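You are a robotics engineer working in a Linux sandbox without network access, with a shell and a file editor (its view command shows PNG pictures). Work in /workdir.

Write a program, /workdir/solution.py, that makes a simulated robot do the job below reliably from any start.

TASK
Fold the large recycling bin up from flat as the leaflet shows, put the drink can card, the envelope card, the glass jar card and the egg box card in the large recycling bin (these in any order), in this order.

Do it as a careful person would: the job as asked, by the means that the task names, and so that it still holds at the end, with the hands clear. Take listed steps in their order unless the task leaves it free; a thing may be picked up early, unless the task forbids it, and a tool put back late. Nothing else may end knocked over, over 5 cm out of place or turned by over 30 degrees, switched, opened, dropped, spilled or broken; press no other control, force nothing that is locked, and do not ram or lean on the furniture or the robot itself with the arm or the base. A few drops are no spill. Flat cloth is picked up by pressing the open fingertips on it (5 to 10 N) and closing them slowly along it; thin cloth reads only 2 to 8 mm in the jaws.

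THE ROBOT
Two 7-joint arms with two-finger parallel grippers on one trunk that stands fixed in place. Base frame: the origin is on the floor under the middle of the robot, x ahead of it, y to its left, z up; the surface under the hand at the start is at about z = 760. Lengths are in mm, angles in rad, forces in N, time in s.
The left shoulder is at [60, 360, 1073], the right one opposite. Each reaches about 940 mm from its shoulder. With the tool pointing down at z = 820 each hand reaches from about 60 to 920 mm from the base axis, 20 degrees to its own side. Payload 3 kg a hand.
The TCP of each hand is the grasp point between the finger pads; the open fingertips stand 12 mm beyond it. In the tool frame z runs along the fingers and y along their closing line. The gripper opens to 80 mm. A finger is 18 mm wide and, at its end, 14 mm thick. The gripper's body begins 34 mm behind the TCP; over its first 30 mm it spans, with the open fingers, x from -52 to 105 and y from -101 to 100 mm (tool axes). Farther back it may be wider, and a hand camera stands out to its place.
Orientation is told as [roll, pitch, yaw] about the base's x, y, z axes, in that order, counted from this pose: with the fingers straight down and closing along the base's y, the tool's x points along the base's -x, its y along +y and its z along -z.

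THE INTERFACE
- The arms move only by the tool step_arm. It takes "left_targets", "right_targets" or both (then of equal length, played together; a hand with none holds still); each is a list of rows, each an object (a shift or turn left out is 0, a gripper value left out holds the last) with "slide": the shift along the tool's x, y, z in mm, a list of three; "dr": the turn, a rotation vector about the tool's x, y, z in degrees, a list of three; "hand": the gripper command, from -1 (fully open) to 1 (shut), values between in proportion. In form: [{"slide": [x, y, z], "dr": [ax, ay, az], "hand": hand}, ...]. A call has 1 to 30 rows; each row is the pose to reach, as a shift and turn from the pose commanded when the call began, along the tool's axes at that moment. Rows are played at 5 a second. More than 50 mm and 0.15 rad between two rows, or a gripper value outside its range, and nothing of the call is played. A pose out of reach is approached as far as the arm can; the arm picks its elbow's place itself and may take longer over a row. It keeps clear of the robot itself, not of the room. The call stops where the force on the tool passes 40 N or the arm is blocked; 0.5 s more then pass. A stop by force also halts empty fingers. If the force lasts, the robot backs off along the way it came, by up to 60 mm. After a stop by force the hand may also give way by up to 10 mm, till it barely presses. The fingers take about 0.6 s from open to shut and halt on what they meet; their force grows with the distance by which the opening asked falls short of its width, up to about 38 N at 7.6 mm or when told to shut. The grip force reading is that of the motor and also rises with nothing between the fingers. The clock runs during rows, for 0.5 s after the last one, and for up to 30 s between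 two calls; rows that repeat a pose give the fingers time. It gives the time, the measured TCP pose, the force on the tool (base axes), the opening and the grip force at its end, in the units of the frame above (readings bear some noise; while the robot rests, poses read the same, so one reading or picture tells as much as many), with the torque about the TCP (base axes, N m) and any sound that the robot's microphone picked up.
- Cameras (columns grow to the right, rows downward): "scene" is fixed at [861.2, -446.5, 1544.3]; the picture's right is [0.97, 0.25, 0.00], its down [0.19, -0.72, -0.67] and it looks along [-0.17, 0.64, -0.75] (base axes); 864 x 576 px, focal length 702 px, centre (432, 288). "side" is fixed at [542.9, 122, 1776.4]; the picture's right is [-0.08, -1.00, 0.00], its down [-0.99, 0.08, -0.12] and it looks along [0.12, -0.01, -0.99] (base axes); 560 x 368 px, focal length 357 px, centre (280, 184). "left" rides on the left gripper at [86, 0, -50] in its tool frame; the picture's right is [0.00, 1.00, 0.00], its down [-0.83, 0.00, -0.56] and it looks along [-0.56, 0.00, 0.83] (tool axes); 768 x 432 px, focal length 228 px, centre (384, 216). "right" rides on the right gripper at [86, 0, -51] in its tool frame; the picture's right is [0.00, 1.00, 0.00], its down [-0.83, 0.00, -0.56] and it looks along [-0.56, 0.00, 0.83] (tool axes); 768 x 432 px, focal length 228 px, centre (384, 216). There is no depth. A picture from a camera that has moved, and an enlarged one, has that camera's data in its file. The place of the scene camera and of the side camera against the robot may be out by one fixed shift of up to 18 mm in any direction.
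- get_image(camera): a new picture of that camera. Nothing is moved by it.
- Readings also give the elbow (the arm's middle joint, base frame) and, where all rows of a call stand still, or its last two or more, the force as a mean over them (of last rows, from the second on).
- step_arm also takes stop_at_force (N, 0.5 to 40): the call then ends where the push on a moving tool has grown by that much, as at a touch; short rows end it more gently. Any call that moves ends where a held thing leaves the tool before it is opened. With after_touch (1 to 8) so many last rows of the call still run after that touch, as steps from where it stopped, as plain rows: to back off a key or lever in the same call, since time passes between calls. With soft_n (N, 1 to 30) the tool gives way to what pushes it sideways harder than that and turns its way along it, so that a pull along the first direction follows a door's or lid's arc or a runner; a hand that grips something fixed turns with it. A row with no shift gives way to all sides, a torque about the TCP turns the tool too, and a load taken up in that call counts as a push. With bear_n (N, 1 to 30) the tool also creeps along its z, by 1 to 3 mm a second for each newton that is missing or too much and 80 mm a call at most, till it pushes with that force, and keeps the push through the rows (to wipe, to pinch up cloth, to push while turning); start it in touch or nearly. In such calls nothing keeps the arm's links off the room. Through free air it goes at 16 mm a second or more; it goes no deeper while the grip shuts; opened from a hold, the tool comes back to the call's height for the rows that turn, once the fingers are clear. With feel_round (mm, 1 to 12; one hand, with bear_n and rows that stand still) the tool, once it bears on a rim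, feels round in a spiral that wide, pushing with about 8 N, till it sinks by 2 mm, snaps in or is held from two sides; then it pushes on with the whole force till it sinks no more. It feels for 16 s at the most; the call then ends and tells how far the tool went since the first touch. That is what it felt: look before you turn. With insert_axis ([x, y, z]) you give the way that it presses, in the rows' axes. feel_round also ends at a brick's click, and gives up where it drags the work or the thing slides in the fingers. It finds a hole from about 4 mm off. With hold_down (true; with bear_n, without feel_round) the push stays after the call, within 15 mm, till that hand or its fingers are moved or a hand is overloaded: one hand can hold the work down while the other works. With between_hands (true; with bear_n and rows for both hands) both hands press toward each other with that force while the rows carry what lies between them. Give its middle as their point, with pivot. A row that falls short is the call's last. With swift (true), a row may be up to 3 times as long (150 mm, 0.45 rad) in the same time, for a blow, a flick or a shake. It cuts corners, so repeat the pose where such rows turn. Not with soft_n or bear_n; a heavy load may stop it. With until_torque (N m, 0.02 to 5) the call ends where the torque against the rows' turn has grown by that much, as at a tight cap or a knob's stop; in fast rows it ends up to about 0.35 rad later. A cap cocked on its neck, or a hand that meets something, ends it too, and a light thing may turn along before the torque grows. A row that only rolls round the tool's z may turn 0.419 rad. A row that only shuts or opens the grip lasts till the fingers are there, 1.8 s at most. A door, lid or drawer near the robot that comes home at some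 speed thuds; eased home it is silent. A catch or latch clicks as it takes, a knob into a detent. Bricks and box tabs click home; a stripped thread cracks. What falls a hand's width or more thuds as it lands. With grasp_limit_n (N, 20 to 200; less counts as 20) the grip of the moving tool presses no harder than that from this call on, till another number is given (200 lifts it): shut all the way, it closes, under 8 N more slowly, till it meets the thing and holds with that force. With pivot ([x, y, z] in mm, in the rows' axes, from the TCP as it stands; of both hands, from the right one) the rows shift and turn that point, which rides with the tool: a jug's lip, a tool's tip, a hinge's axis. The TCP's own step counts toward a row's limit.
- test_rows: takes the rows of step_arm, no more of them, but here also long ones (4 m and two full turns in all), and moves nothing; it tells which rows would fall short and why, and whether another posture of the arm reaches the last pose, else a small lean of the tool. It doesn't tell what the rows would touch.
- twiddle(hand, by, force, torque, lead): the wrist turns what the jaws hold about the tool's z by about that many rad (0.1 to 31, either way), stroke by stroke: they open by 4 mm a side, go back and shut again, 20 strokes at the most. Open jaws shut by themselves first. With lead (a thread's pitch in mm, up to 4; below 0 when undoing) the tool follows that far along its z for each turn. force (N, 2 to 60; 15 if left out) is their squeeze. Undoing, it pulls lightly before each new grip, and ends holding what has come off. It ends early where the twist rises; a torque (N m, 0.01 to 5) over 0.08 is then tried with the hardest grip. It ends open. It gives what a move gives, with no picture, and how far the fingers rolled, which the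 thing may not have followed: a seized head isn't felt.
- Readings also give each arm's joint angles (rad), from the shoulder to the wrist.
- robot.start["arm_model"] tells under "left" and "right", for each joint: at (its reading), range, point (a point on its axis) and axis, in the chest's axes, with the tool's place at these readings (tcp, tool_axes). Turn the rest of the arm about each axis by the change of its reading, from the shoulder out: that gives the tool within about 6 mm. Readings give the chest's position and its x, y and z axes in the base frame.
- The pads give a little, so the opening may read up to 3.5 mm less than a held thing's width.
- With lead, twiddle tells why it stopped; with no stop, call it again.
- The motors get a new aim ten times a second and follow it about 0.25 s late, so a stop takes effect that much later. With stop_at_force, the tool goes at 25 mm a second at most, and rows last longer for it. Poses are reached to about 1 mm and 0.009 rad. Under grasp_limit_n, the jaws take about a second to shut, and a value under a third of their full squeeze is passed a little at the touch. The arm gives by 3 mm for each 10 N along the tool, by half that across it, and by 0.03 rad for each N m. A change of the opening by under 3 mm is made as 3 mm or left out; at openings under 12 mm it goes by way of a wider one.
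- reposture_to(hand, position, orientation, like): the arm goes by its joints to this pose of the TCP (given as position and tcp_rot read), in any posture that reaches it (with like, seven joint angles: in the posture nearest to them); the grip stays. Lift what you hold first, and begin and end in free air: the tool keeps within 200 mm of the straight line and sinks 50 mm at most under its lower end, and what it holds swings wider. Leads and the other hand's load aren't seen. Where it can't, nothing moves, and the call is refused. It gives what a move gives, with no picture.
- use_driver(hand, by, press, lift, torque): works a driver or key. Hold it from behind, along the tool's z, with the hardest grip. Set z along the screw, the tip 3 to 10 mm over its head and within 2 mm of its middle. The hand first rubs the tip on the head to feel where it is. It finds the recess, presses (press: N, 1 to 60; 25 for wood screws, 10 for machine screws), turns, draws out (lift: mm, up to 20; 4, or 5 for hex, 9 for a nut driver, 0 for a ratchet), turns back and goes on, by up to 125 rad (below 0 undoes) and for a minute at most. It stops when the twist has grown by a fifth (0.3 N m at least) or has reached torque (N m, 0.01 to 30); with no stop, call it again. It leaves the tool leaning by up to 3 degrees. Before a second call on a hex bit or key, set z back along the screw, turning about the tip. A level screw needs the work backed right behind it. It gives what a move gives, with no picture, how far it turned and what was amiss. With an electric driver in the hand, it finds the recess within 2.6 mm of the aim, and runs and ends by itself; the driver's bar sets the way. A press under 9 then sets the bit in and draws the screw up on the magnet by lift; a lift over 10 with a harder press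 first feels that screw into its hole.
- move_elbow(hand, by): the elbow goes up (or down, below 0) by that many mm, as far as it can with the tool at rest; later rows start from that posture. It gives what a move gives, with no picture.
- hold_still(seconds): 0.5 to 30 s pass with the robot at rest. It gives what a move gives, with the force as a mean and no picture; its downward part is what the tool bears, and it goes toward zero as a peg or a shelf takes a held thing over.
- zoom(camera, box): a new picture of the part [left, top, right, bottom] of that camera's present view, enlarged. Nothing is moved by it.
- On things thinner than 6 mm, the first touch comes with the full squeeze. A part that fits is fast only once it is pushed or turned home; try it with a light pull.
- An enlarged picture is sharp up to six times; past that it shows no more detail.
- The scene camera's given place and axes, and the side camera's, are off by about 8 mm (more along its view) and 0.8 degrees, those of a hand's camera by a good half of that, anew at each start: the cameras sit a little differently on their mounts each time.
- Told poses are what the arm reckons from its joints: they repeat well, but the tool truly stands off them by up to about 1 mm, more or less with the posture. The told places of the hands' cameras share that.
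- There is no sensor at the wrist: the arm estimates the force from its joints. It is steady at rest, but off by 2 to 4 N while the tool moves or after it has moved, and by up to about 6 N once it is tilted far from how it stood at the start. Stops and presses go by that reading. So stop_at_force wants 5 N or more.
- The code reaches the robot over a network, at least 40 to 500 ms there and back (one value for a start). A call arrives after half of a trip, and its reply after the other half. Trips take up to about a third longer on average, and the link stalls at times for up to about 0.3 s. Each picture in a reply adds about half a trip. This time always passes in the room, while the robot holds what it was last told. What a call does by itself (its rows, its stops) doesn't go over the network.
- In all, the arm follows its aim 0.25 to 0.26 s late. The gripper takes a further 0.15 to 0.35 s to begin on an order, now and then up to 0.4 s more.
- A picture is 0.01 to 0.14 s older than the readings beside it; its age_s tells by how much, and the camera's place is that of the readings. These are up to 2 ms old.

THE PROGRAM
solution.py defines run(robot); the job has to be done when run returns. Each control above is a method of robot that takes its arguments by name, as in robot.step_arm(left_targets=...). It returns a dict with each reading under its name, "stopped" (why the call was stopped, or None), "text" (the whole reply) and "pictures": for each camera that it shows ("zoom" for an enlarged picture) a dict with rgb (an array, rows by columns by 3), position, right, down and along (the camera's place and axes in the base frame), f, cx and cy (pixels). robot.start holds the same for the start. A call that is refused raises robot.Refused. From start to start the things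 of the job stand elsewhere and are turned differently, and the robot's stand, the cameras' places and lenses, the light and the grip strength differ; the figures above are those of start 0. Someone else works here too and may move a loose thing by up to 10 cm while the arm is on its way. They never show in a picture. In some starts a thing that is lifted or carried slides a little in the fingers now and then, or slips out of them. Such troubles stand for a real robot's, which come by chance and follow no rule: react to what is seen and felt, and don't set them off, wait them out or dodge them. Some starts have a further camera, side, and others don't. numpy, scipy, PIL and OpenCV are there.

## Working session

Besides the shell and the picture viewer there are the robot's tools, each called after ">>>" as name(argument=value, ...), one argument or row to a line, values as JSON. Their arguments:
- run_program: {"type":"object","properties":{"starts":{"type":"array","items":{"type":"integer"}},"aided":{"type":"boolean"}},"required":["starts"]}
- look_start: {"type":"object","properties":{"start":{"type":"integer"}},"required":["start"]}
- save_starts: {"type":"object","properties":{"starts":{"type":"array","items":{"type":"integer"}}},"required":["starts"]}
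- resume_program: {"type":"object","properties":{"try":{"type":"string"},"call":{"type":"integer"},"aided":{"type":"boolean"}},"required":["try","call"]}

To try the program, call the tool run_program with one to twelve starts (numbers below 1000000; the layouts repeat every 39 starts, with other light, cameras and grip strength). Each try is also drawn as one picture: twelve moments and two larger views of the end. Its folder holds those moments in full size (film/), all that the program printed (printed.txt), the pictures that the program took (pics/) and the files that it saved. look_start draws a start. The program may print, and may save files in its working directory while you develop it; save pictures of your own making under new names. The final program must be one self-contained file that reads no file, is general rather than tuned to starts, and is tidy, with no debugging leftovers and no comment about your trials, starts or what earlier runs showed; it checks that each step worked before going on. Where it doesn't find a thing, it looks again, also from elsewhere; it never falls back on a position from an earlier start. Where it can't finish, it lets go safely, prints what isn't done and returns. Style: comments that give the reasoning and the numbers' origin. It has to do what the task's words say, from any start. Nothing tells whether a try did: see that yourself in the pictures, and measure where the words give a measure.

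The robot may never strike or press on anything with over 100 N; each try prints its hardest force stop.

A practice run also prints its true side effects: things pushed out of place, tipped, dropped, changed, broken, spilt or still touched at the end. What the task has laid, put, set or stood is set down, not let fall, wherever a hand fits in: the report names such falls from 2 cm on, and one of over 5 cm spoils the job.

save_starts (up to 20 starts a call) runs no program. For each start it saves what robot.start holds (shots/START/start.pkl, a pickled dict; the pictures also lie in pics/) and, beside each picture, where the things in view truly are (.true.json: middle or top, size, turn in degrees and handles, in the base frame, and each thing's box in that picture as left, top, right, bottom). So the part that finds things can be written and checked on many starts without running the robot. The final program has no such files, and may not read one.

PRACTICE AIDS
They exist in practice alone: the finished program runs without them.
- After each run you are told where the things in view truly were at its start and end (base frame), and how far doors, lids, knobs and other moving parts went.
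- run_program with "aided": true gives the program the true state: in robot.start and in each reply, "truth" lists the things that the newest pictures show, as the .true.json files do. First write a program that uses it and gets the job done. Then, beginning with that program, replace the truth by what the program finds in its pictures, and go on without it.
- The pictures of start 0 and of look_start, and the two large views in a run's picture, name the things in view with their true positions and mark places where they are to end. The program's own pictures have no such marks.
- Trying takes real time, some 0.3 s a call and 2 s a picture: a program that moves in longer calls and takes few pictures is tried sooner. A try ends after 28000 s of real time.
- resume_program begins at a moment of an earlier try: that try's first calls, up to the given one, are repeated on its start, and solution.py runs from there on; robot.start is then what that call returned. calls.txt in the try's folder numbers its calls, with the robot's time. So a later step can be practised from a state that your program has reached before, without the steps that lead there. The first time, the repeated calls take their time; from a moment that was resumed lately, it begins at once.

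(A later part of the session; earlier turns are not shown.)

```bash
cd /workdir; cat src/a_base.py src/b_vision.py
```

```text
"""Fold the large recycling bin up from its flat blank, then put the four named cards in it.

Lengths are in mm, angles in degrees, forces in N. The bin's frame has u along the floor (the
end at +u is the one being folded), v across it (+v faces the robot) and z up from the table.
"""
import functools
import math

import cv2
import numpy as np
from scipy.optimize import least_squares
from scipy.spatial.transform import Rotation

TABLE = 760.0
UP = np.array([0.0, 0.0, 1.0])
AHEAD = np.array([1.0, 0.0, 0.0])
LEFT = np.array([0.0, 1.0, 0.0])

# The gripper, from the robot's description.
TIP = 12.0                      # the fingertips stand this far beyond the TCP
FINGER = 14.0                   # a finger's thickness at its end
OPEN = 80.0

# The blank, measured in rectified pictures: distances of its creases and edges from the middle.
SHEET = 2.0
WALL_HINGE, WALL_EDGE = 51.0, 107.4                             # long walls, along v
EAR_HINGE = 73.4                                                # their ears, along u
END_HINGE, TOP_HINGE, INNER_HINGE, END_EDGE = 75.8, 132.7, 137.5, 192.8   # end flaps, along u


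class Trouble(Exception):
    """A step has failed for good."""


class Halted(Trouble):
    """A move has ended early: by a force, at the arm's reach, or as its load slipped out."""


def attempts(count, failure):
    """Loop so many times; a loop that isn't left by then has failed."""
    yield from range(count)
    raise Trouble(failure)


# ---------------------------------------------------------------------------------- geometry

def cos(angle):
    return math.cos(math.radians(angle))


def sin(angle):
    return math.sin(math.radians(angle))


def ramp(x, start, end):
    """0 up to start, 1 from end on, linear in between."""
    return min(1.0, max(0.0, (x - start) / (end - start)))


def steps(start, end, most):
    """Even steps of at most `most` that leave start and arrive at end."""
    return np.linspace(start, end, max(1, math.ceil(abs(end - start) / most)) + 1)[1:]


def wrap(angle, period=360.0):
    return (angle + period / 2) % period - period / 2


def turned(axis, angle):
    """The matrix of a turn about an axis."""
    axis = np.asarray(axis, float)
    return Rotation.from_rotvec(axis / np.linalg.norm(axis) * math.radians(angle)).as_matrix()


def pointing_down(camera_side, lean_toward=None, lean=0.0):
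    """Tool axes: fingers down, the camera on the given side, the hand's top leaning if asked."""
    axes = np.column_stack([camera_side, np.cross(-UP, camera_side), -UP])
    return turned(np.cross(UP, lean_toward), lean) @ axes if lean else axes


class Frame:
    """A place on the table with its axes u and v."""

    def __init__(self, x, y, yaw):
        self.origin = np.array([x, y, TABLE])
        self.axes = turned(UP, yaw)
        self.u, self.v = self.axes[:, 0], self.axes[:, 1]

    def at(self, u, v, z=0.0):
        return self.origin + self.axes @ np.array([u, v, z], float)

    def grid(self, us, vs, zs):
        """All points with these coordinates; one of the three is a single number."""
        return self.origin + np.squeeze(np.stack(np.meshgrid(us, vs, zs, indexing="ij"), -1)) @ self.axes.T

    def local(self, point):
        return (point - self.origin) @ self.axes


# ------------------------------------------------------------------------------------ vision
# Colours are told by ratios, which shade and exposure leave alone. Red/green and blue/green are
# about 0.55 and 0.68 on the bin, 0.66 and 1.38 on the table, 1.25 and 0.68 on the wooden holder;
# the cameras' colour casts move them by up to 0.1.

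def is_green(rgb):
    red, green, blue = np.moveaxis(rgb, -1, 0)
    return (red < 0.8 * green) & (blue < 0.92 * green) & (green > 12)


def is_blue(rgb):
    red, green, blue = np.moveaxis(rgb, -1, 0)
    return (red < 0.88 * green) & (blue > 1.15 * green) & (blue > 40)


def is_wood(rgb):
    red, green, blue = np.moveaxis(rgb, -1, 0)
    return (red > 0.98 * green) & (red < 1.6 * green) & (blue < 0.9 * red) & (red > 20)


class View:
    """A picture with its camera. `mount` is that camera's own error: a shift, then a turn."""

    def __init__(self, picture, mount):
        self.rgb = cv2.GaussianBlur(np.asarray(picture["rgb"], np.float32), (0, 0), 0.6)
        self.position = np.array(picture["position"], float)
        self.axes = np.array([picture["right"], picture["down"], picture["along"]], float)
        self.focal = picture["f"]
        self.centre = np.array([picture["cx"], picture["cy"]]) - 0.5
        self.mount = mount

    def project(self, points):
        local = (points - self.position) @ self.axes.T - self.mount[:3]
        local = local @ Rotation.from_rotvec(self.mount[3:], degrees=True).as_matrix()
        return self.centre + self.focal * local[..., :2] / np.maximum(local[..., 2:], 10.0)

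    def cast(self, points):
        """Where the camera's rays through these points meet the table."""
        rays = points - self.position
        return self.position + rays * (TABLE - self.position[2]) / rays[..., 2:]

    def sample(self, pixels, image=None):
        """The picture (or an image of its size) at a 2-d array of pixels; zero outside it."""
        pixels = pixels.astype(np.float32)
        image = self.rgb if image is None else image
        return cv2.remap(image, pixels[..., 0], pixels[..., 1], cv2.INTER_LINEAR)


def table_grid(xs, ys, height=0.0):
    """Points over the table, with x down the rows and y along them."""
    return np.stack(np.broadcast_arrays(xs[:, None], ys[None, :], TABLE + height), -1)


class Thing:
    """A thing of convex plates and one colour, followed by its outline in the pictures.

    `state` holds its place (x, y, yaw) and the angles of its hinges, if it has any.
    """
    name = thickness = colour = None

    def __init__(self):
        self.state = {"x": 0.0, "y": 0.0, "yaw": 0.0}

    @property
    def place(self):
        return np.array([self.state[key] for key in ("x", "y", "yaw")])

    @property
    def frame(self):
        return Frame(*self.place)

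    def loose_hinges(self):
        """The hinges that give a little at every touch, and so are measured every time."""
        return []

    def plates(self):
        """For each plate, its corners on the lower and on the upper face, as (2, corners, 3)."""
        raise NotImplementedError

    def slab(self, outline):
        return np.array([[(u, v, z) for u, v in outline] for z in (0.0, self.thickness)])

    def silhouette(self, view):
        mask = np.zeros(view.rgb.shape[:2], np.float32)
        for plate in self.plates().values():
            corners = np.round(view.project(plate.reshape(-1, 3)) * 16).astype(np.int32)
            cv2.fillConvexPoly(mask, cv2.convexHull(corners), 1.0, shift=4)
        return mask

    def outline(self, view):
        """Points, 3 mm apart, of the plates' edges that lie on the silhouette in this view.

        Gives their weights over all plates' corners (so that they move with the state), their
        outward normals in the picture and their plates' names.
        """
        plates = self.plates()
        total = sum(plate.size // 3 for plate in plates.values())
        weights, normals, names, first = [], [], [], 0
        for name, plate in plates.items():
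            count, pixels = plate.shape[1], view.project(plate)
            for i in range(count):
                j = (i + 1) % count
                along = (pixels[:, j] - pixels[:, i]).sum(0)
                normal = np.array([along[1], -along[0]]) / (np.linalg.norm(along) + 1e-9)
                if normal @ (pixels[:, [i, j]].mean((0, 1)) - pixels.mean((0, 1))) < 0:
                    normal = -normal
                face = first + count * np.argmax(pixels[:, [i, j]].sum(1) @ normal)
                length = np.linalg.norm(plate[0, j] - plate[0, i])
                for share in np.arange(2.5, length - 2.0, 3.0) / length:
                    weights.append(np.zeros(total))
                    weights[-1][[face + i, face + j]] = 1 - share, share
                    normals.append(normal)
                    names.append(name)
            first += 2 * count
        weights, normals = np.array(weights), np.array(normals)
        pixels = view.project(weights @ self.corners())
        beyond = pixels[:, None] + normals[:, None] * np.array([2.0, 4.0])[:, None]
        keep = view.sample(beyond, self.silhouette(view)).max(1) < 0.5
        keep &= ((pixels > 4) & (pixels < np.array(view.rgb.shape[1::-1]) - 5)).all(1)
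        return weights[keep], normals[keep], np.array(names)[keep]

    def corners(self):
        return np.vstack([plate.reshape(-1, 3) for plate in self.plates().values()])

    def edge_offsets(self, view, pixels, normals, reach):
        """How far along each normal the thing's colour ends (pixels); nan where it doesn't."""
        offsets = np.arange(-reach - 2.5, reach + 2.6, 0.5)
        strips = view.sample(pixels[:, None] + normals[:, None] * offsets[:, None])
        own = self.colour(strips)
        tint = strips[own].sum(0) + 1
        tint /= np.linalg.norm(tint)
        change = strips[:, 6:-2] - strips[:, 2:-6]      # mere shading of its own colour counts for little
        contrast = np.linalg.norm(change - 0.75 * (change @ tint)[..., None] * tint, axis=-1)
        score = contrast * (own[:, :-8] & ~own[:, 8:]) / (1 + (offsets[4:-4] / reach) ** 2)
        best = np.clip(score.argmax(1), 1, score.shape[1] - 2)
        before, peak, after = (contrast[np.arange(len(best)), best + k] for k in (-1, 0, 1))
        vertex = np.clip((after - before) / np.maximum(2 * (2 * peak - before - after), 1e-3), -1, 1)
        return np.where(score.max(1) > 4, offsets[4:-4][best] + 0.5 * vertex, np.nan)

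    def agreement(self, view, plate=""):
        """The share of the outline (of the plates named so) that the picture bears out."""
        weights, normals, names = self.outline(view)
        mine = np.char.startswith(names, plate) if len(names) else []
        if np.sum(mine) < 6:
            return 0.0
        pixels = view.project(weights[mine] @ self.corners())
        return float(np.mean(np.abs(self.edge_offsets(view, pixels, normals[mine], 3)) < 1.6))

    def fit(self, views, hinges=(), mounts=(), reaches=(12, 6, 3, 2)):
        """Move the thing, the named hinges and the given mounts till the outlines agree."""
        keys = ["x", "y", "yaw", *hinges]
        start = np.concatenate([[self.state[key] for key in keys], *mounts])
        # Weak pulls keep what the pictures don't show in place; mounts are off by 4 mm and 0.5 deg.
        rest = np.concatenate([start[:len(keys)], np.zeros(6 * len(mounts))])
        spread = np.array([10.0] * len(keys) + ([4.0] * 3 + [0.5] * 3) * len(mounts))

        def take(values):
            self.state.update(zip(keys, map(float, values)))
            for i, mount in enumerate(mounts):
                mount[:] = values[len(keys) + 6 * i:][:6]

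        def misfit(values):
            take(values)
            corners = self.corners()
            misses = [((view.project(weights @ corners) - found) * normals).sum(1)
                      for view, weights, normals, found in edges]
            # Far misses are other things' edges, so they count for little more than near ones.
            return np.concatenate([(values - rest) / spread] + [reach / 4 * np.arctan(4 * miss / reach) for miss in misses])

        for reach in reaches:
            edges = []
            for view in views:
                weights, normals, _ = self.outline(view)
                if len(weights):
                    pixels = view.project(weights @ self.corners())
                    offsets = self.edge_offsets(view, pixels, normals, reach)
                    ok = ~np.isnan(offsets)
                    edges.append((view, weights[ok], normals[ok], (pixels + normals * offsets[:, None])[ok]))
            start = least_squares(misfit, start, x_scale=spread, max_nfev=12).x
            take(start)
        return min(self.agreement(view) for view in views)

    def search(self, view, xs, ys, yaws):
        """Put the thing where its colour best fills its shape and ends at the rim (score 0 to 1).

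        The picture and the shape are both cast on the table along the camera's rays.
        """
        cell, half = xs[1] - xs[0], 70
        shown = self.colour(view.sample(view.project(table_grid(xs, ys)))).astype(np.float32)
        best, middle = -1.0, self.frame.origin
        for yaw in yaws:
            self.state["yaw"] = yaw
            inside = np.zeros((2 * half + 1,) * 2, np.uint8)
            for plate in self.plates().values():
                cells = (view.cast(plate.reshape(-1, 3)) - middle)[:, 1::-1] / cell + half
                cv2.fillConvexPoly(inside, cv2.convexHull(np.round(cells).astype(np.int32)), 1)
            rim = cv2.dilate(inside, np.ones((9, 9), np.uint8)) - inside
            kernel = (inside / inside.sum() - rim / rim.sum()).astype(np.float32)
            score = cv2.filter2D(shown, -1, kernel, borderType=cv2.BORDER_CONSTANT)
            row, column = np.unravel_index(score.argmax(), score.shape)
            if score[row, column] > best:
                best = float(score[row, column])
                place = dict(x=float(xs[row]), y=float(ys[column]), yaw=float(yaw))
        self.state.update(place)
        return best

    def scan(self, view, hinge, angles):
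        """Set a hinge to the angle at which the thing covers most of its colour and least else."""
        gain = 2 * self.colour(view.rgb).astype(np.float32) - 1

        def score(angle):
            self.state[hinge] = angle
            return float((self.silhouette(view) * gain).sum())

        self.state[hinge] = float(max(angles, key=score))


def sign_name(*signs):
    return "".join("+" if sign > 0 else "-" for sign in signs)


class Bin(Thing):
    """The blank. Hinges are named by their signs along u and v: 'wall+', 'ear+-', 'inner-'."""
    name, thickness, colour = "bin", SHEET, staticmethod(is_green)
    FLOOR = [(END_HINGE, WALL_HINGE), (-END_HINGE, WALL_HINGE), (-END_HINGE, -WALL_HINGE), (END_HINGE, -WALL_HINGE)]
    WALL = [(EAR_HINGE, WALL_HINGE), (EAR_HINGE, WALL_EDGE), (-EAR_HINGE, WALL_EDGE), (-EAR_HINGE, WALL_HINGE)]
    EAR = [(EAR_HINGE, 52.5), (117.0, 52.5), (120.0, 56.0), (120.0, 89.7), (95.5, 104.5), (EAR_HINGE, 105.5)]
    END = {"outer": (END_HINGE, 51.5, TOP_HINGE, 51.5),     # from u, half width, to u, half width
           "top": (TOP_HINGE, 48.4, INNER_HINGE, 48.4),
           "inner": (INNER_HINGE, 48.4, END_EDGE, 45.3)}

    def __init__(self):
        super().__init__()
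        for s in "+-":
            self.state.update({part + s: 0.0 for part in ("wall", "ear+", "ear-", *self.END)})

    def swap_ends(self):
        """Describe the same bin with its frame turned half round."""
        self.state = {key.translate(str.maketrans("+-", "-+")): value for key, value in self.state.items()}
        self.state["yaw"] += 180

    def loose_hinges(self):
        return [name for name, angle in self.state.items()
                if name.startswith("wall") and angle > 45 or name.startswith("outer") and 5 < angle < 60]

    def plates(self):
        def fold(points, name, axis, through):
            through = np.array([*through, SHEET / 2])
            return (points - through) @ turned(axis, self.state[name]).T + through

        plates = {"floor": self.slab(self.FLOOR)}
        for s in (1, -1):
            wall = "wall" + sign_name(s)
            plates[wall] = fold(self.slab(self.WALL) * (1, s, 1), wall, (s, 0, 0), (0, s * WALL_HINGE))
            for e in (1, -1):
                ear = "ear" + sign_name(e, s)
                points = fold(self.slab(self.EAR) * (e, s, 1), ear, (0, -e, 0), (e * EAR_HINGE, 0))
                plates[ear] = fold(points, wall, (s, 0, 0), (0, s * WALL_HINGE))
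            chain = []
            for part, (u0, half0, u1, half1) in self.END.items():
                chain.insert(0, (part + sign_name(s), (0, -s, 0), (s * u0, 0)))
                points = self.slab([(u0, half0), (u1, half1), (u1, -half1), (u0, -half0)]) * (s, 1, 1)
                for hinge in chain:
                    points = fold(points, *hinge)
                plates[part + sign_name(s)] = points
        frame = self.frame
        return {name: frame.origin + points @ frame.axes.T for name, points in plates.items()}


class Holder(Thing):
    """The wooden block in which the cards stand."""
    name, thickness, colour = "card holder", 18.0, staticmethod(is_wood)

    def plates(self):
        frame = self.frame
        return {"block": frame.origin + self.slab([(95, 50), (-95, 50), (-95, -50), (95, -50)]) @ frame.axes.T}
```

```bash
cd /workdir; cat src/c_hand.py src/d_place.py
```

```text
# ------------------------------------------------------------------------------------- hands

REACH = 710.0       # from shoulder to wrist; at 719 the arm is straight and its elbow may flip


class Hand:
    """One arm, moved by poses in the base frame: (position, tool axes, opening or None)."""

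    def __init__(self, robot, name, readings):
        self.robot, self.name = robot, name
        self.readings = readings        # the newest of all readings, shared by both hands
        self.outward = LEFT if name == "left" else -LEFT
        self.shoulder = 60 * AHEAD + 360 * self.outward + 1073 * UP
        self.mount = np.zeros(6)
        self.clicked = False

    @property
    def position(self):
        return np.array(self.readings[self.name + "_position"], float)

    @property
    def axes(self):
        turn = Rotation.from_euler("xyz", self.readings[self.name + "_tcp_rot"])
        return turn.as_matrix() @ pointing_down(-AHEAD)

    @property
    def width(self):
        return self.readings[self.name + "_width"]

    def note(self, reply):
        self.readings.update(reply)
        self.clicked |= "click" in str(reply.get("heard", ""))
        return reply

    def view(self):
        return View(self.robot.get_image(camera=self.name)["pictures"][self.name], self.mount)

    def close_up(self, view, points):
        """An enlarged view of these points; `view` is the hand's present one."""
        pixels, size = view.project(points), np.array(view.rgb.shape[1::-1])
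        low, high = pixels.min(0), pixels.max(0)
        half = size * max((high - low) / size) / 2
        box = np.clip([(low + high) / 2 - half, (low + high) / 2 + half], 0, size).round().astype(int)
        return View(self.robot.zoom(camera=self.name, box=box.ravel().tolist())["pictures"]["zoom"], self.mount)

    def wait(self, seconds):
        self.note(self.robot.hold_still(seconds=seconds))

    def excess(self, position, axes, opening=None):
        """By how much a pose is out of reach. The wrist is 207 behind the TCP, 88 off its axis."""
        arm = position - 207 * axes[:, 2] - self.shoulder
        along = arm @ axes[:, 2]
        return math.hypot(math.sqrt(arm @ arm - along ** 2) - 88, along) - REACH

    def row(self, position, axes, opening):
        inward = (self.shoulder - position) * (1, 1, 0)
        position = position + inward / np.linalg.norm(inward) * max(0.0, self.excess(position, axes))
        turn = Rotation.from_matrix(self.axes.T @ axes).as_rotvec(degrees=True)
        row = {"slide": ((position - self.position) @ self.axes).tolist(), "dr": turn.tolist()}
        if opening is not None:
            row["hand"] = float(np.clip(1 - 2 * opening / OPEN, -1, 1))
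        return row

    def play(self, poses, holding=False, **options):
        """Go through poses, five a second."""
        poses = list(poses)
        while poses:
            poses[:1] = self.line(poses[:1], mm=48, degrees=8.5)     # the most that a row may do
            rows = [self.row(*pose) for pose in poses[:30]]
            stop = self.note(self.robot.step_arm(**{self.name + "_targets": rows}, **options))["stopped"]
            if stop and "held thing left" in stop and not holding:
                # Card that folds away under the fingers sets this off as well, so go on.
                poses = poses[max(1, int(stop.split()[3]) - 1):]
            elif stop:
                raise Halted(f"the {self.name} hand was {stop}")
            elif "bear_n" not in options and np.linalg.norm(self.position - poses[len(rows) - 1][0]) > 10:
                raise Halted(f"the {self.name} hand fell short")
            else:
                poses = poses[30:]

    def lean_and_yaw(self, axes):
        """The tool's lean (a level rotation vector) and its yaw, unwrapped to the wrist's range."""
        axis = np.cross(-UP, axes[:, 2])
        lean = axis * math.atan2(np.linalg.norm(axis), -axes[2, 2]) / (np.linalg.norm(axis) + 1e-12)
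        x, y, _ = -Rotation.from_rotvec(-lean).apply(axes[:, 0])
        middle = -62 * self.outward[1]
        return np.append(np.degrees(lean), middle + wrap(math.degrees(math.atan2(y, x)) - middle))

    def line(self, poses, mm=40.0, degrees=7.5):
        """Poses along straight lines from where the hand is through the given ones."""
        position, angles, path = self.position, self.lean_and_yaw(self.axes), []
        for goal, axes, opening in poses:
            shift, turn = goal - position, self.lean_and_yaw(axes) - angles
            for share in steps(0, 1, 1 / max(1, np.linalg.norm(shift) / mm, np.linalg.norm(turn) / degrees)):
                now = angles + turn * share
                lean = Rotation.from_rotvec(now[:3], degrees=True).as_matrix()
                path.append((position + shift * share, lean @ turned(UP, now[3]) @ pointing_down(-AHEAD), opening))
            position, angles = goal, angles + turn
        return path

    def go(self, *poses, mm=40.0, **options):
        self.play(self.line(poses, mm), **options)

    def approach(self, *poses, **options):
        """Go as far as the hand can; tell whether it arrived."""
        try:
            self.go(*poses, **options)
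        except Halted:
            return False
        return True

    def shifted(self, shift, opening=None):
        return self.position + shift, self.axes, opening

    def pinch(self, position, axes):
        """Shut the fingers at this pose and tell how wide they stay."""
        self.play([(position, axes, 0)] * 4)
        return self.width

    def touch_down(self, depth):
        """Sink slowly till the fingertips meet something; tell whether they did."""
        return not self.approach(self.shifted(-UP * depth), mm=1.5, stop_at_force=6)

    def let_go(self):
        """Open, and draw back along the fingers till they are clear of the bin."""
        self.approach(*[self.shifted(0, max(self.width, 36))] * 3)
        self.approach(self.shifted(-90 * self.axes[:, 2]))


def backs_off(step):
    """If the hand is halted in this step it lets go, and the step gives None."""
    @functools.wraps(step)
    def guarded(hand, *arguments):
        try:
            return step(hand, *arguments)
        except Halted:
            hand.let_go()
            return None
    return guarded


def by_edge(point, axes, side, opening=0.0):
    """The pose that puts the fingertips' outer edge on the given side at this point."""
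    across = math.copysign(opening / 2 + FINGER, axes[:, 1] @ side)
    return point - axes @ (0, across, TIP), axes, opening


# ----------------------------------------------------------------------------------- finding

SEARCH_X, SEARCH_Y = np.arange(250.0, 1050.0, 4.0), np.arange(-650.0, 750.0, 4.0)


def park(hand):
    """Out of the other arm's way, high over the room between the robot and the table."""
    hand.approach(hand.shifted(UP * max(0.0, TABLE + 140 - hand.position[2])),
                  (370 * AHEAD + 520 * hand.outward + 1040 * UP, pointing_down(-AHEAD), None))


def find(thing, hand):
    """Find a flat thing from high above, from further places if need be."""
    for ahead, aside in ((480, 300), (480, 170), (630, 300), (630, 170), (480, 450)):
        hand.approach((ahead * AHEAD + aside * hand.outward + 1040 * UP, pointing_down(-AHEAD), 0))
        view = hand.view()
        thing.state.update(x=ahead + 150.0, y=(aside - 120) * hand.outward[1])
        if thing.search(view, SEARCH_X, SEARCH_Y, range(0, 180, 4)) > 0.55:
            thing.fit([view])
            return
    raise Trouble(f"I can't see the {thing.name}")


def calibrate(thing, hand):
    """View a thing from three sides: that tells its place and how the camera sits on the hand.

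    The hand also steps aside between them, or a twisted camera would look like a twisted thing.
    """
    for _ in attempts(3, f"my views of the {thing.name} don't agree"):
        views = []
        for yaw, aside in ((0, -50), (-80, 50), (-160, -50)):
            side = turned(UP, yaw * hand.outward[1]) @ -AHEAD
            position = thing.frame.at(0, 0, 210) + 30 * (side - AHEAD) + aside * hand.outward
            hand.approach((position, pointing_down(side), 0))
            views.append(hand.view())
        thing.fit(views[:1], mounts=[hand.mount], reaches=(16, 8, 4))
        if thing.fit(views, mounts=[hand.mount], reaches=(16, 8, 4, 2)) > 0.55:
            return views
        hand.mount[:] = 0       # it was moved between the views
        find(thing, hand)


def bare_strip(views, y):
    """The x of the table's near edge and of the game board's: the steps to and from its blue."""
    xs, ys = np.arange(200.0, 1050.0), np.arange(y - 300, y + 300, 4.0)
    colours = [view.sample(view.project(table_grid(xs, ys))) for view in views]
    bare = np.mean([is_blue(rgb) | is_green(rgb) for rgb in colours], axis=(0, 2))
    step = np.correlate(bare, np.repeat([-1.0, 1.0], 12), "valid") / 12
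    edge = step[:550].argmax()
    if step[edge] < 0.25:
        raise Trouble("I can't see the table's edge")
    return xs[edge + 12], xs[edge + 12 + 250 + step[edge + 250:].argmin()]


def locate(thing, hand, pose, scans=None):
    """Measure a thing from pose(frame), with the hinges in scans ({name: angles to try}).

    If it isn't where it should be, it is searched for, and then measured from its new place.
    """
    def match(view):
        thing.fit([view], reaches=(24, 12, 6))
        for hinge, angles in (scans or {}).items():
            thing.scan(view, hinge, angles)
        return thing.fit([view], sorted({*thing.loose_hinges(), *(scans or {})})) > 0.55

    height = 0
    for _ in attempts(5, f"I have lost sight of the {thing.name}"):
        position, axes, opening = pose(thing.frame)
        hand.approach((position + UP * height, axes, opening))
        view, before, (x, y, yaw) = hand.view(), dict(thing.state), thing.place
        if not match(view):
            thing.state.update(before)
            near = np.arange(-400.0, 400.0, 4.0)
            thing.search(view, x + near, y + near, yaw + np.arange(-90, 91, 5))
            if not match(view):
                thing.state.update(before)
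                height += 40
                continue
        if np.linalg.norm(thing.place - (x, y, yaw)) < 20:
            return view
        height = 0


# ---------------------------------------------------------------------- laying the blank out

def track_blank(job):
    """See where the left hand's last stroke has taken the blank."""
    hand, blank = job.left, job.bin
    x, y = (hand.position[:2] + blank.place[:2]) / 2
    hand.approach((np.array([x - 20, y, TABLE + 200]), pointing_down(LEFT), 0))
    view = hand.view()
    if blank.search(view, SEARCH_X, SEARCH_Y, range(0, 180, 4)) < 0.6 or blank.fit([view]) < 0.5:
        find(blank, hand)


@backs_off
def slide_fingertip(hand, points, pace=8):
    """Set the shut fingers' tip down at the first point and slide it lightly through the others."""
    axes = pointing_down(LEFT, -AHEAD, 15)      # leaning, it reaches further and has one known low edge
    poses = [by_edge(point, axes, -AHEAD) for point in points]
    start = poses[0][0]
    hand.go((start + UP * 70, axes, 0), (start + UP * 9, axes, 0))
    if hand.touch_down(14):
        level = UP * (hand.position[2] - start[2])
        path = hand.line([(position + level, axes, 0) for position, _, _ in poses[1:]], pace)
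        hand.play([hand.shifted(0)] * 3 + path, bear_n=5, insert_axis=(-UP @ axes).tolist())
    hand.go(hand.shifted(UP * 60, 0))


def clearance(thing, holder, shift):
    """How near a thing comes to the holder on this shift."""
    corners = [plate[0] for plate in thing.plates().values()]
    rim = np.vstack([c + (np.roll(c, 1, 0) - c) * share for c in corners for share in np.arange(0, 1, 0.1)])
    return min((np.abs(holder.frame.local(rim + shift * share)[:, :2]) - (95, 50)).max(1).min()
               for share in np.linspace(0, 1, 12))


def drag(job, routes, gain, pace=8):
    """Drag the blank on the first route that clears the holder; tell by what share it followed."""
    blank, middle = job.bin, job.bin.frame.origin
    room = min(clearance(blank, job.holder, 0 * UP), 15) - 2
    shift = next((route for route in routes if clearance(blank, job.holder, route) > room), routes[-1])
    shift = shift * min(1.0, 150 / np.linalg.norm(shift))
    start = middle - gain * shift / 6       # the fingertip slips forward on the floor panel
    start[0] = min(start[0], job.board - 90); say("drag", seen(blank), shift, pace)
    slide_fingertip(job.left, [start, start + gain * shift], pace)
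    track_blank(job)
    return (blank.frame.origin - middle) @ shift / (shift @ shift)


def pull_off_board(job):
    """Draw the blank off the game board briskly, like a tablecloth, so that cards under it stay."""
    for _ in range(4):
        overlap = job.bin.corners()[:, 0].max() - job.board
        way = min(overlap + 80, job.bin.state["x"] - job.edge - 50)
        if way < 35:
            return
        drag(job, [-way * AHEAD, way * (LEFT / 2 - AHEAD), 60 * LEFT], 1.1, pace=38)


def white_patches(view, xs, ys):
    """The points of each patch of card that lies on the bare table within these bounds."""
    points = table_grid(xs, ys, 3)
    rgb = view.sample(view.project(points)) + 1
    # Against the table, white has 1.5 times its red and 0.7 of its blue; wood has 0.5 of its blue.
    red, green, blue = np.moveaxis(rgb / np.median(rgb[is_blue(rgb)], 0), -1, 0)
    white = ((red > 1.3 * green) & (blue > 0.6 * green)).astype(np.uint8)
    white = cv2.morphologyEx(white, cv2.MORPH_OPEN, np.ones((2, 2), np.uint8))
    count, labels = cv2.connectedComponents(cv2.morphologyEx(white, cv2.MORPH_CLOSE, np.ones((9, 9), np.uint8)))
    return [points[labels == label] for label in range(1, count) if 50 < np.sum(labels == label) < 1100]


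def put_strays_back(job):
    """Slide cards that have come along with the blank back toward the board."""
    hand, y = job.left, job.bin.state["y"]
    hand.approach((np.array([job.board - 40, y, TABLE + 150]), pointing_down(-AHEAD), 0))
    for patch in white_patches(hand.view(), job.board + np.arange(-90, -4), y + np.arange(-180, 180)):
        near = patch[:, 0].min()
        # A card that is wholly off the board would turn at its step, so that one stops short of it.
        way = job.board - near + (3 if near > job.board - 38 else -42); say("stray", near - job.board, patch.mean(0), len(patch), way)
        if way > 12:
            middle = np.array([near + 15, patch[:, 1].mean(), TABLE + 3])
            slide_fingertip(hand, [middle, middle + way * AHEAD], pace=5)


def swing_points(frame, turn):
    """Where to push on the far flap's side for this turn, which way, and the point it turns about."""
    side = math.copysign(1, frame.v @ AHEAD)
    end = -math.copysign(1, turn) * side
    reach = 47.5 + 9 * abs(frame.v @ LEFT)      # the flap's half width and the finger's
    return frame.at(150 * end, side * reach), -side * frame.v, frame.at(-78 * end, 0)


def swing(job, turn):
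    """Turn the blank by pushing the side of its far flap toward the robot."""
    touch, way, pivot = swing_points(job.bin.frame, turn); say("swing", seen(job.bin), turn)
    arc = [pivot + turned(UP, angle) @ (touch - pivot) for angle in steps(0, turn, 1.8)]
    slide_fingertip(job.left, [touch - 8 * way, touch] + arc)
    track_blank(job)


def work_place(job):
    """The nearest place (x, y, yaw) for folding, and whether the bin stands near enough to it.

    At 82 from the table's edge the near wall overhangs it, and both arms reach best. Where that
    would cramp the left arm, the bin goes to 140, with room for a finger on the table beside it.
    To the right, the hand that holds the flap down (245 from the middle) has to clear the holder.
    """
    ahead = job.edge + (82 if job.edge > 430 else 140)
    least = max(job.holder.corners()[:, 1].max() + 245, 170)
    most = max(least + 24, 250)
    x, y, yaw = job.bin.place
    return (np.array([ahead, np.clip(y, least + 12, most - 12), 90]),
            abs(x - ahead) < 14 and least < y < most and abs(yaw - 90) < 7)


def lay_out(job):
    """Bring the flat blank lengthwise in front of the robot, by drags and swings."""
    blank = job.bin
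    if blank.corners()[:, 0].max() > job.board - 30:
        pull_off_board(job)
        put_strays_back(job)
    gain = 1.1      # stroke per shift: the fingertip grips the blank little better than the table does
    for _ in attempts(16, "the blank won't go where I can fold it"):
        blank.state["yaw"] %= 180
        frame, (goal, ready) = blank.frame, work_place(job)
        if ready:
            return
        turn, shift = 90 - blank.state["yaw"], Frame(*goal).origin - frame.origin
        if abs(turn) >= 7:
            # Start the swing where it will end at the work place, with the finger off the board.
            touch, _, pivot = swing_points(frame, turn)
            shift = shift - (turned(UP, turn) - np.eye(3)) @ (frame.origin - pivot)
            spare = min(job.board - 45 - touch[0], 850 - touch[0])
            shift[0] = min(shift[0], spare - 12)
            shift[1] = max(shift[1], job.holder.corners()[:, 1].max() + 235 - frame.origin[1])
            ready = spare > 0 and -25 < shift[0] < 40 and -90 < shift[1] < 15
        if ready:
            swing(job, float(np.clip(turn, -50, 50)))
        else:
            followed = drag(job, [shift, LEFT * max(shift[1], 30)], gain)
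            gain = float(np.clip(gain / max(followed, 0.1), 1.0, 1.6))
```

```bash
cd /workdir; cat src/e_fold.py
```

```text
# ----------------------------------------------------------------------------------- folding
# The creases spring back by some 70 degrees, so every panel is bent well past its place. The right
# hand keeps the bin from sliding, the left one folds and, between its steps, measures the bin.

END_WALL = 73.4     # the middle of a finished end wall, along u


def over_end(frame):
    return frame.at(110, 0, 150), pointing_down(frame.u), OPEN


def stand_back(job):
    """Take the left hand out of the right one's way."""
    job.left.approach((job.bin.frame.at(230, 0, 150), pointing_down(job.bin.frame.u), OPEN))


def measure(job, scans=None):
    return locate(job.bin, job.left, over_end, scans)


@backs_off
def pinch_wall(hand, position, axes, opening, least):
    """Come down astride a wall and pinch it; tell whether the fingers stay `least` apart."""
    if np.linalg.norm(hand.position - position) > 12:
        hand.go(hand.shifted(UP * max(0.0, TABLE + 105 - hand.position[2]), opening),
                (position + UP * (TABLE + 105 - position[2]), axes, opening))
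    hand.go((position, axes, opening), mm=15)
    return hand.pinch(position, axes) > least


@backs_off
def slide_bin(hand, box, goal, grip, tipped=None):
    """Slide the bin to a place (x, y, yaw) by a grip, holding it in the pose `tipped` on the way."""
    start, frame = box.place, box.frame

    def at(share, pose):
        now = Frame(*(start + (goal - start) * share))
        return now.at(*frame.local(pose[0])), now.axes @ frame.axes.T @ pose[1], 0

    shares = steps(0, 1, 1 / max(1, np.linalg.norm((goal - start)[:2]) / 20, abs(goal[2] - start[2]) / 7.5))
    try:
        hand.play([at(share, tipped or grip) for share in (0, 0, *shares)] + [at(1, grip)] * 2, holding=True)
    finally:        # the bin has come as far as the hand has
        turn = hand.lean_and_yaw(hand.axes)[3] - hand.lean_and_yaw(grip[1])[3]
        x, y, _ = hand.position + turned(UP, turn) @ (frame.origin - grip[0])
        box.state.update(x=x, y=y, yaw=start[2] + turn)


@backs_off
def hold_flap_down(hand, frame):
    """Press the idle end flap on the table with two wide-set fingertips, so it can't turn."""
    for lean in range(3, 16):       # as upright as the reach allows, for the camera to clear the cards
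        axes = pointing_down(-frame.u, -frame.u, lean)
        position = frame.at(-152, 0, SHEET) - TIP * axes[:, 2]
        if hand.excess(position, axes) < -2:
            break
    hand.go((position + UP * 110, axes, 76), (position + UP * 7, axes, 76))
    hand.touch_down(12)
    hand.play([(hand.position, axes, 76)] * 6, bear_n=25, hold_down=True, insert_axis=(-UP @ axes).tolist())


@backs_off
def raise_wall(hand, frame, side):
    """Push on a long wall's edge, carry it up by friction, and hold it bent over till it sets."""
    outward, hinge = frame.v * side, frame.at(-5, WALL_HINGE * side, SHEET / 2)
    axes = pointing_down(frame.u, -outward, 2)

    def finger(out, up):
        return by_edge(hinge + outward * out + UP * up, axes, -outward)

    def at(angle):      # the wall is 56 long: 53 presses on its edge, 44 to 48 lie on its face
        if angle <= 90:
            return finger((53 - ramp(angle, 0, 45)) * cos(angle), low + 52 * sin(angle) - 8 * ramp(angle, 50, 80))
        radius = 44 + 4 * ramp(angle, 90, 140)
        return finger(radius * cos(angle) + sin(angle), radius * sin(angle) - cos(angle))

    hand.go(finger(64, 90), finger(64, 3))
    hand.touch_down(9)      # beyond the table's edge it touches nothing and ends below the wall
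    low = hand.position[2] - finger(64, 0)[0][2] + 0.2
    hand.play(hand.line([at(0)], mm=3) + [at(angle) for angle in (0, 2, 4, 7, 10, 14, 18, *steps(18, 160, 8))])
    hand.wait(8)
    hand.play([at(angle) for angle in steps(160, 80, 15)] + [finger(25, 45), finger(25, 90)])


@backs_off
def crease_ear(hand, frame, side):
    """Bend an ear to and fro between nearly shut fingers, which puts no load on its wall."""
    outward, hinge = frame.v * side, frame.at(EAR_HINGE, 53 * side, 22 + TIP)

    def at(angle, opening, shift=0):
        return (hinge + 35 * (frame.u * cos(angle) - outward * sin(angle)) + shift,
                turned(UP, -side * angle) @ pointing_down(-side * frame.u), opening)

    hand.go(at(0, 40, UP * 60 + outward * 5), at(0, 40, outward * 5))
    hand.play([at(0, 5)] * 3)
    hand.play([at(angle, 5) for angle in steps(0, 135, 8.4)])
    hand.play([at(angle, 5) for angle in steps(135, 80, 8.4)] + [at(80, 25, UP * up) for up in (0, 0, 30, 60)])


def wall_grip(box):
    """A grip on the near wall that leans away from the working end and clears the other."""
    frame = box.frame
    return frame.at(-50 if box.state["outer-"] > 45 else -60, 52, 45), pointing_down(-frame.u, -frame.u, 25)


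def grip_near_wall(job):
    """Take the measured bin by its near wall, bring it to the work place and measure it there."""
    hand = job.right
    for _ in attempts(3, "I can't get hold of the bin's wall"):
        position, axes = wall_grip(job.bin)
        if pinch_wall(hand, position, axes, 40, 0.7):       # one layer reads 1.5
            goal, near = work_place(job)
            if not near:
                slide_bin(hand, job.bin, goal, (position, axes))
            measure(job)
            if np.linalg.norm(hand.position - wall_grip(job.bin)[0]) < 8:
                return
        hand.let_go()
        measure(job)


@backs_off
def fold_ear(hand, frame, side):
    """Sweep an ear inward with one finger and pinch it flat on its wall; tell whether it was there."""
    axes, opening = pointing_down(frame.u), 32

    def at(angle, up=0):    # the inner finger's corner runs along the ear's outer face, 15 over the floor
        radius = 38 if angle <= 90 else 24 + 8 * ramp(angle, 90, 140)
        u = EAR_HINGE + radius * cos(angle) + sin(angle) + 9
        v = WALL_HINGE - radius * sin(angle) + cos(angle) + FINGER * (angle <= 90) + opening / 2
        return frame.at(u, side * v, 15 + TIP + up), axes, opening

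    hand.go(at(-20, 55), at(-20))
    hand.play([at(angle) for angle in (*steps(-20, 40, 8), *steps(40, 150, 10))])
    pinch = frame.at(EAR_HINGE - 24, side * 50, 15 + TIP)
    doubled = hand.pinch(pinch, axes) > 3       # ear and wall read 4 to 6, the wall alone 1.5
    hand.play([(pinch, axes, opening)] * 3 + [at(angle) for angle in (140, 120, 100, 85, 75)]
              + [at(75, 30), at(75, 60)])
    return doubled


@backs_off
def tip_up(hand, box):
    """Tip the bin 45 degrees over the end flap's crease, so that the flap then stands off the table.

    The bin is drawn back meanwhile: the flap trails, and the arm stays within its reach.
    """
    frame, grip, axes = box.frame, hand.position, hand.axes
    crease = frame.at(END_HINGE, 0, SHEET / 2)

    def at(angle):
        turn = turned(frame.v, angle)
        return (crease + turn @ (grip - crease) + UP * 2 * ramp(angle, 0, 10) - frame.u * draw * max(0, angle - 5),
                turn @ axes, 0)

    for draw in np.arange(4.0, 6.1, 0.5):
        if hand.excess(*at(45)) < 0:
            break
    hand.play([at(angle) for angle in (*steps(0, 45, 5), *steps(45, 0, 5), 0)], holding=True)
    hand.play([hand.shifted(0, 30)] * 4)        # let it settle, in case it slid in the fingers


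def astride(frame, inner, outer, up):
    """The fingers on either side of the end wall: their inner faces along u, and their tips' height."""
    return frame.at((inner + outer) / 2, 0, up + TIP), pointing_down(frame.v), outer - inner


def roll_flap(hand, frame):
    """Raise the straight end flap with the inner finger, and roll it over the ears."""
    length = END_EDGE - END_HINGE

    def finger(out, up, v=0.0):
        return by_edge(frame.at(END_HINGE + out, v, SHEET / 2 + up), pointing_down(frame.v), -frame.u, OPEN)

    def raising(angle):     # under the flap's tip, beside its tab at first
        return finger(length * cos(angle) + sin(angle), max(5, length * sin(angle) - 30 + 14 * ramp(angle, 15, 75)),
                      25 - 25 * ramp(angle, 45, 90))

    def rolling(angle):     # round the top crease, 58 over the floor
        return finger(45 * cos(angle) + sin(angle) - 2.4 * ramp(angle, 90, 135), 58 + 45 * sin(angle) - cos(angle))

    hand.go(finger(length + 9, 90, 25), finger(length + 9, 5, 25))
    hand.play([raising(angle) for angle in steps(5, 50, 5)])
    hand.play([raising(angle) for angle in steps(50, 90, 6)] + [rolling(angle) for angle in steps(90, 180, 8)])
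    hand.play([astride(frame, 42, 122, 54)] + [astride(frame, 42, outer, 49) for outer in (122, 108, 94, 84, 79)])


def gather_flap(hand, frame):
    """Push a flap that has sprung open, still curled, up again; leaning, the inner finger clears it."""
    def finger(u, up, opening):
        return by_edge(frame.at(u, 0, up), pointing_down(frame.v, frame.u, 30), frame.u, opening)

    hand.go(finger(138, 90, OPEN), finger(138, 25, OPEN))
    hand.go(finger(91, 38, OPEN), mm=8)
    hand.play([finger(91, 40, opening) for opening in (70, 60, 50, 42)])
    hand.go(astride(frame, 42, 79, 49), mm=8)


def press_tab(hand, frame):
    """Bear on the doubled wall's top with the palm while the fingers bring its tab over the slot.

    The wall is 6.8 thick. Squeezed, its layers can't slide, so the fingers first stop short of that.
    """
    hand.play([astride(frame, END_WALL - 7, END_WALL + 7, up) for up in (17, 14, 13)])
    for opening in (7.2, 14, 6.5, 14, 0, 14, 8, 14, 0, 14):
        hand.play([hand.shifted(0, opening)] * 7, bear_n=18); say("press", opening, frame.local(hand.position), hand.width)
        if hand.clicked:
            return


@backs_off
def fold_end(hand, box):
    """Fold the end flap in, from whatever shape it is in, and lock it; tell whether it clicked."""
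    frame, hand.clicked = box.frame, False
    if box.state["outer+"] > 80:
        hand.go(astride(frame, 58, 88, 80))
        hand.go(astride(frame, 58, 88, 20), mm=5, stop_at_force=8)
    else:
        curled = box.state["top+"] + box.state["inner+"] > 65
        (gather_flap if curled else roll_flap)(hand, frame)
        hand.play([astride(frame, inner, 79, up) for inner, up in ((43, 44), (43, 39), (43, 34), (46, 28), (50, 22))])
        hand.play([astride(frame, inner, 78, 20) for inner in (54, 58, 62, 66)])
    press_tab(hand, frame)
    return hand.clicked


def end_is_shut(job):
    """Look down on the end at +u. Unlocked, its flap has sprung out over the table and is measured."""
    hand, box = job.left, job.bin
    hand.approach((box.frame.at(END_WALL, 0, 120), pointing_down(box.frame.v), OPEN))
    view = hand.view()
    beyond = view.sample(view.project(box.frame.grid(np.arange(92, 108), np.arange(-30, 31), 0)))
    shut = is_green(beyond).mean() < 0.3; say("beyond %.2f" % is_green(beyond).mean())
    hinges = ("outer+", "top+", "inner+")
    box.state.update(zip(hinges, (90.0, 94.0, 85.0) if shut else (48.0, 35.0, 55.0)))
    measure(job, None if shut else {hinge: range(0, 61, 10) for hinge in hinges})
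    return shut


def move_by_end(job, end, goal):
    """Pinch a finished end wall and slide the bin to a place, its other end tipped off the table."""
    hand, box = job.left, job.bin
    for _ in attempts(4, "I can't move the bin by its end wall"):
        frame = box.frame
        position, axes = frame.at(END_WALL * end, 0, 30), pointing_down(frame.v * end)
        if pinch_wall(hand, position, axes, 30, 3):     # three layers read 6
            heel, tip = frame.at(77 * end, 0), turned(frame.v, 3 * end)
            slide_bin(hand, box, goal, (position, axes), (heel + tip @ (position - heel) + UP, tip @ axes))
        hand.let_go()
        measure(job)
        if np.linalg.norm(box.place - goal) < 12:
            return


def raise_walls(job):
    """Stand both long walls up, and loosen the far ear while its wall still has no other support."""
    left, right, box = job.left, job.right, job.bin
    for _ in attempts(3, "I can't hold the blank down"):
        lay_out(job)
        calibrate(box, left)
        stand_back(job)
        hold_flap_down(right, box.frame)
        measure(job); job.log("held")
        if np.linalg.norm(box.frame.local(right.position)[:2] - (-153, 0)) < 10:
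            break
        right.let_go()       # the blank was moved while the hand was on its way
        park(right)
    for side in (1, -1):
        wall = "wall" + sign_name(side)
        box.state.update({"ear" + sign_name(end, side): -13.0 for end in (1, -1)})      # they splay as it bends
        for _ in attempts(3, "a long wall won't stay up"):
            raise_wall(left, box.frame, side)
            measure(job, {wall: range(0, 131, 10)}); job.log(wall)
            if box.state[wall] > 80:
                break
    crease_ear(left, box.frame, -1)
    box.state["ear+-"] = 65.0
    right.let_go()
    measure(job); job.log("fork")


def close_end(job):
    """Fold the ears and the flap of the end at +u, and see that it stays shut."""
    left, right, box = job.left, job.right, job.bin
    grip_near_wall(job); job.log("gripped")
    for side in (-1, 1):
        ear = "ear+" + sign_name(side)
        for _ in attempts(3, "an ear won't fold in"):
            doubled = fold_ear(left, box.frame, side)
            box.state[ear] = 90.0 if doubled else box.state[ear]
            measure(job); job.log("ear %s" % doubled)
            if doubled:
                break
    seen_shut = False
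    for _ in attempts(6, "an end of the bin won't lock"):
        if box.state["outer+"] < 11:        # the finger needs 20 mm under the flap's tip
            stand_back(job)
            tip_up(right, box)
            box.state["outer+"] = 16.0
            measure(job, {"outer+": range(0, 41, 5)}); job.log("tipped")
            grip_near_wall(job); job.log("gripped")
            continue
        clicked = fold_end(left, box); job.log("end %s" % clicked)
        left.let_go()
        if not clicked:
            left.wait(8)        # friction may hold an unlocked flap for some seconds
        shut = end_is_shut(job); job.log("shut %s" % shut)
        if shut and (clicked or seen_shut):     # a tab that is home already doesn't click again
            right.let_go()
            right.approach(right.shifted(-150 * box.frame.u))
            return
        seen_shut = shut
        grip_near_wall(job)


def fold_bin(job):
    raise_walls(job)
    close_end(job)
    job.bin.swap_ends()
    move_by_end(job, -1, work_place(job)[0]); job.log("turned")
    close_end(job)
```

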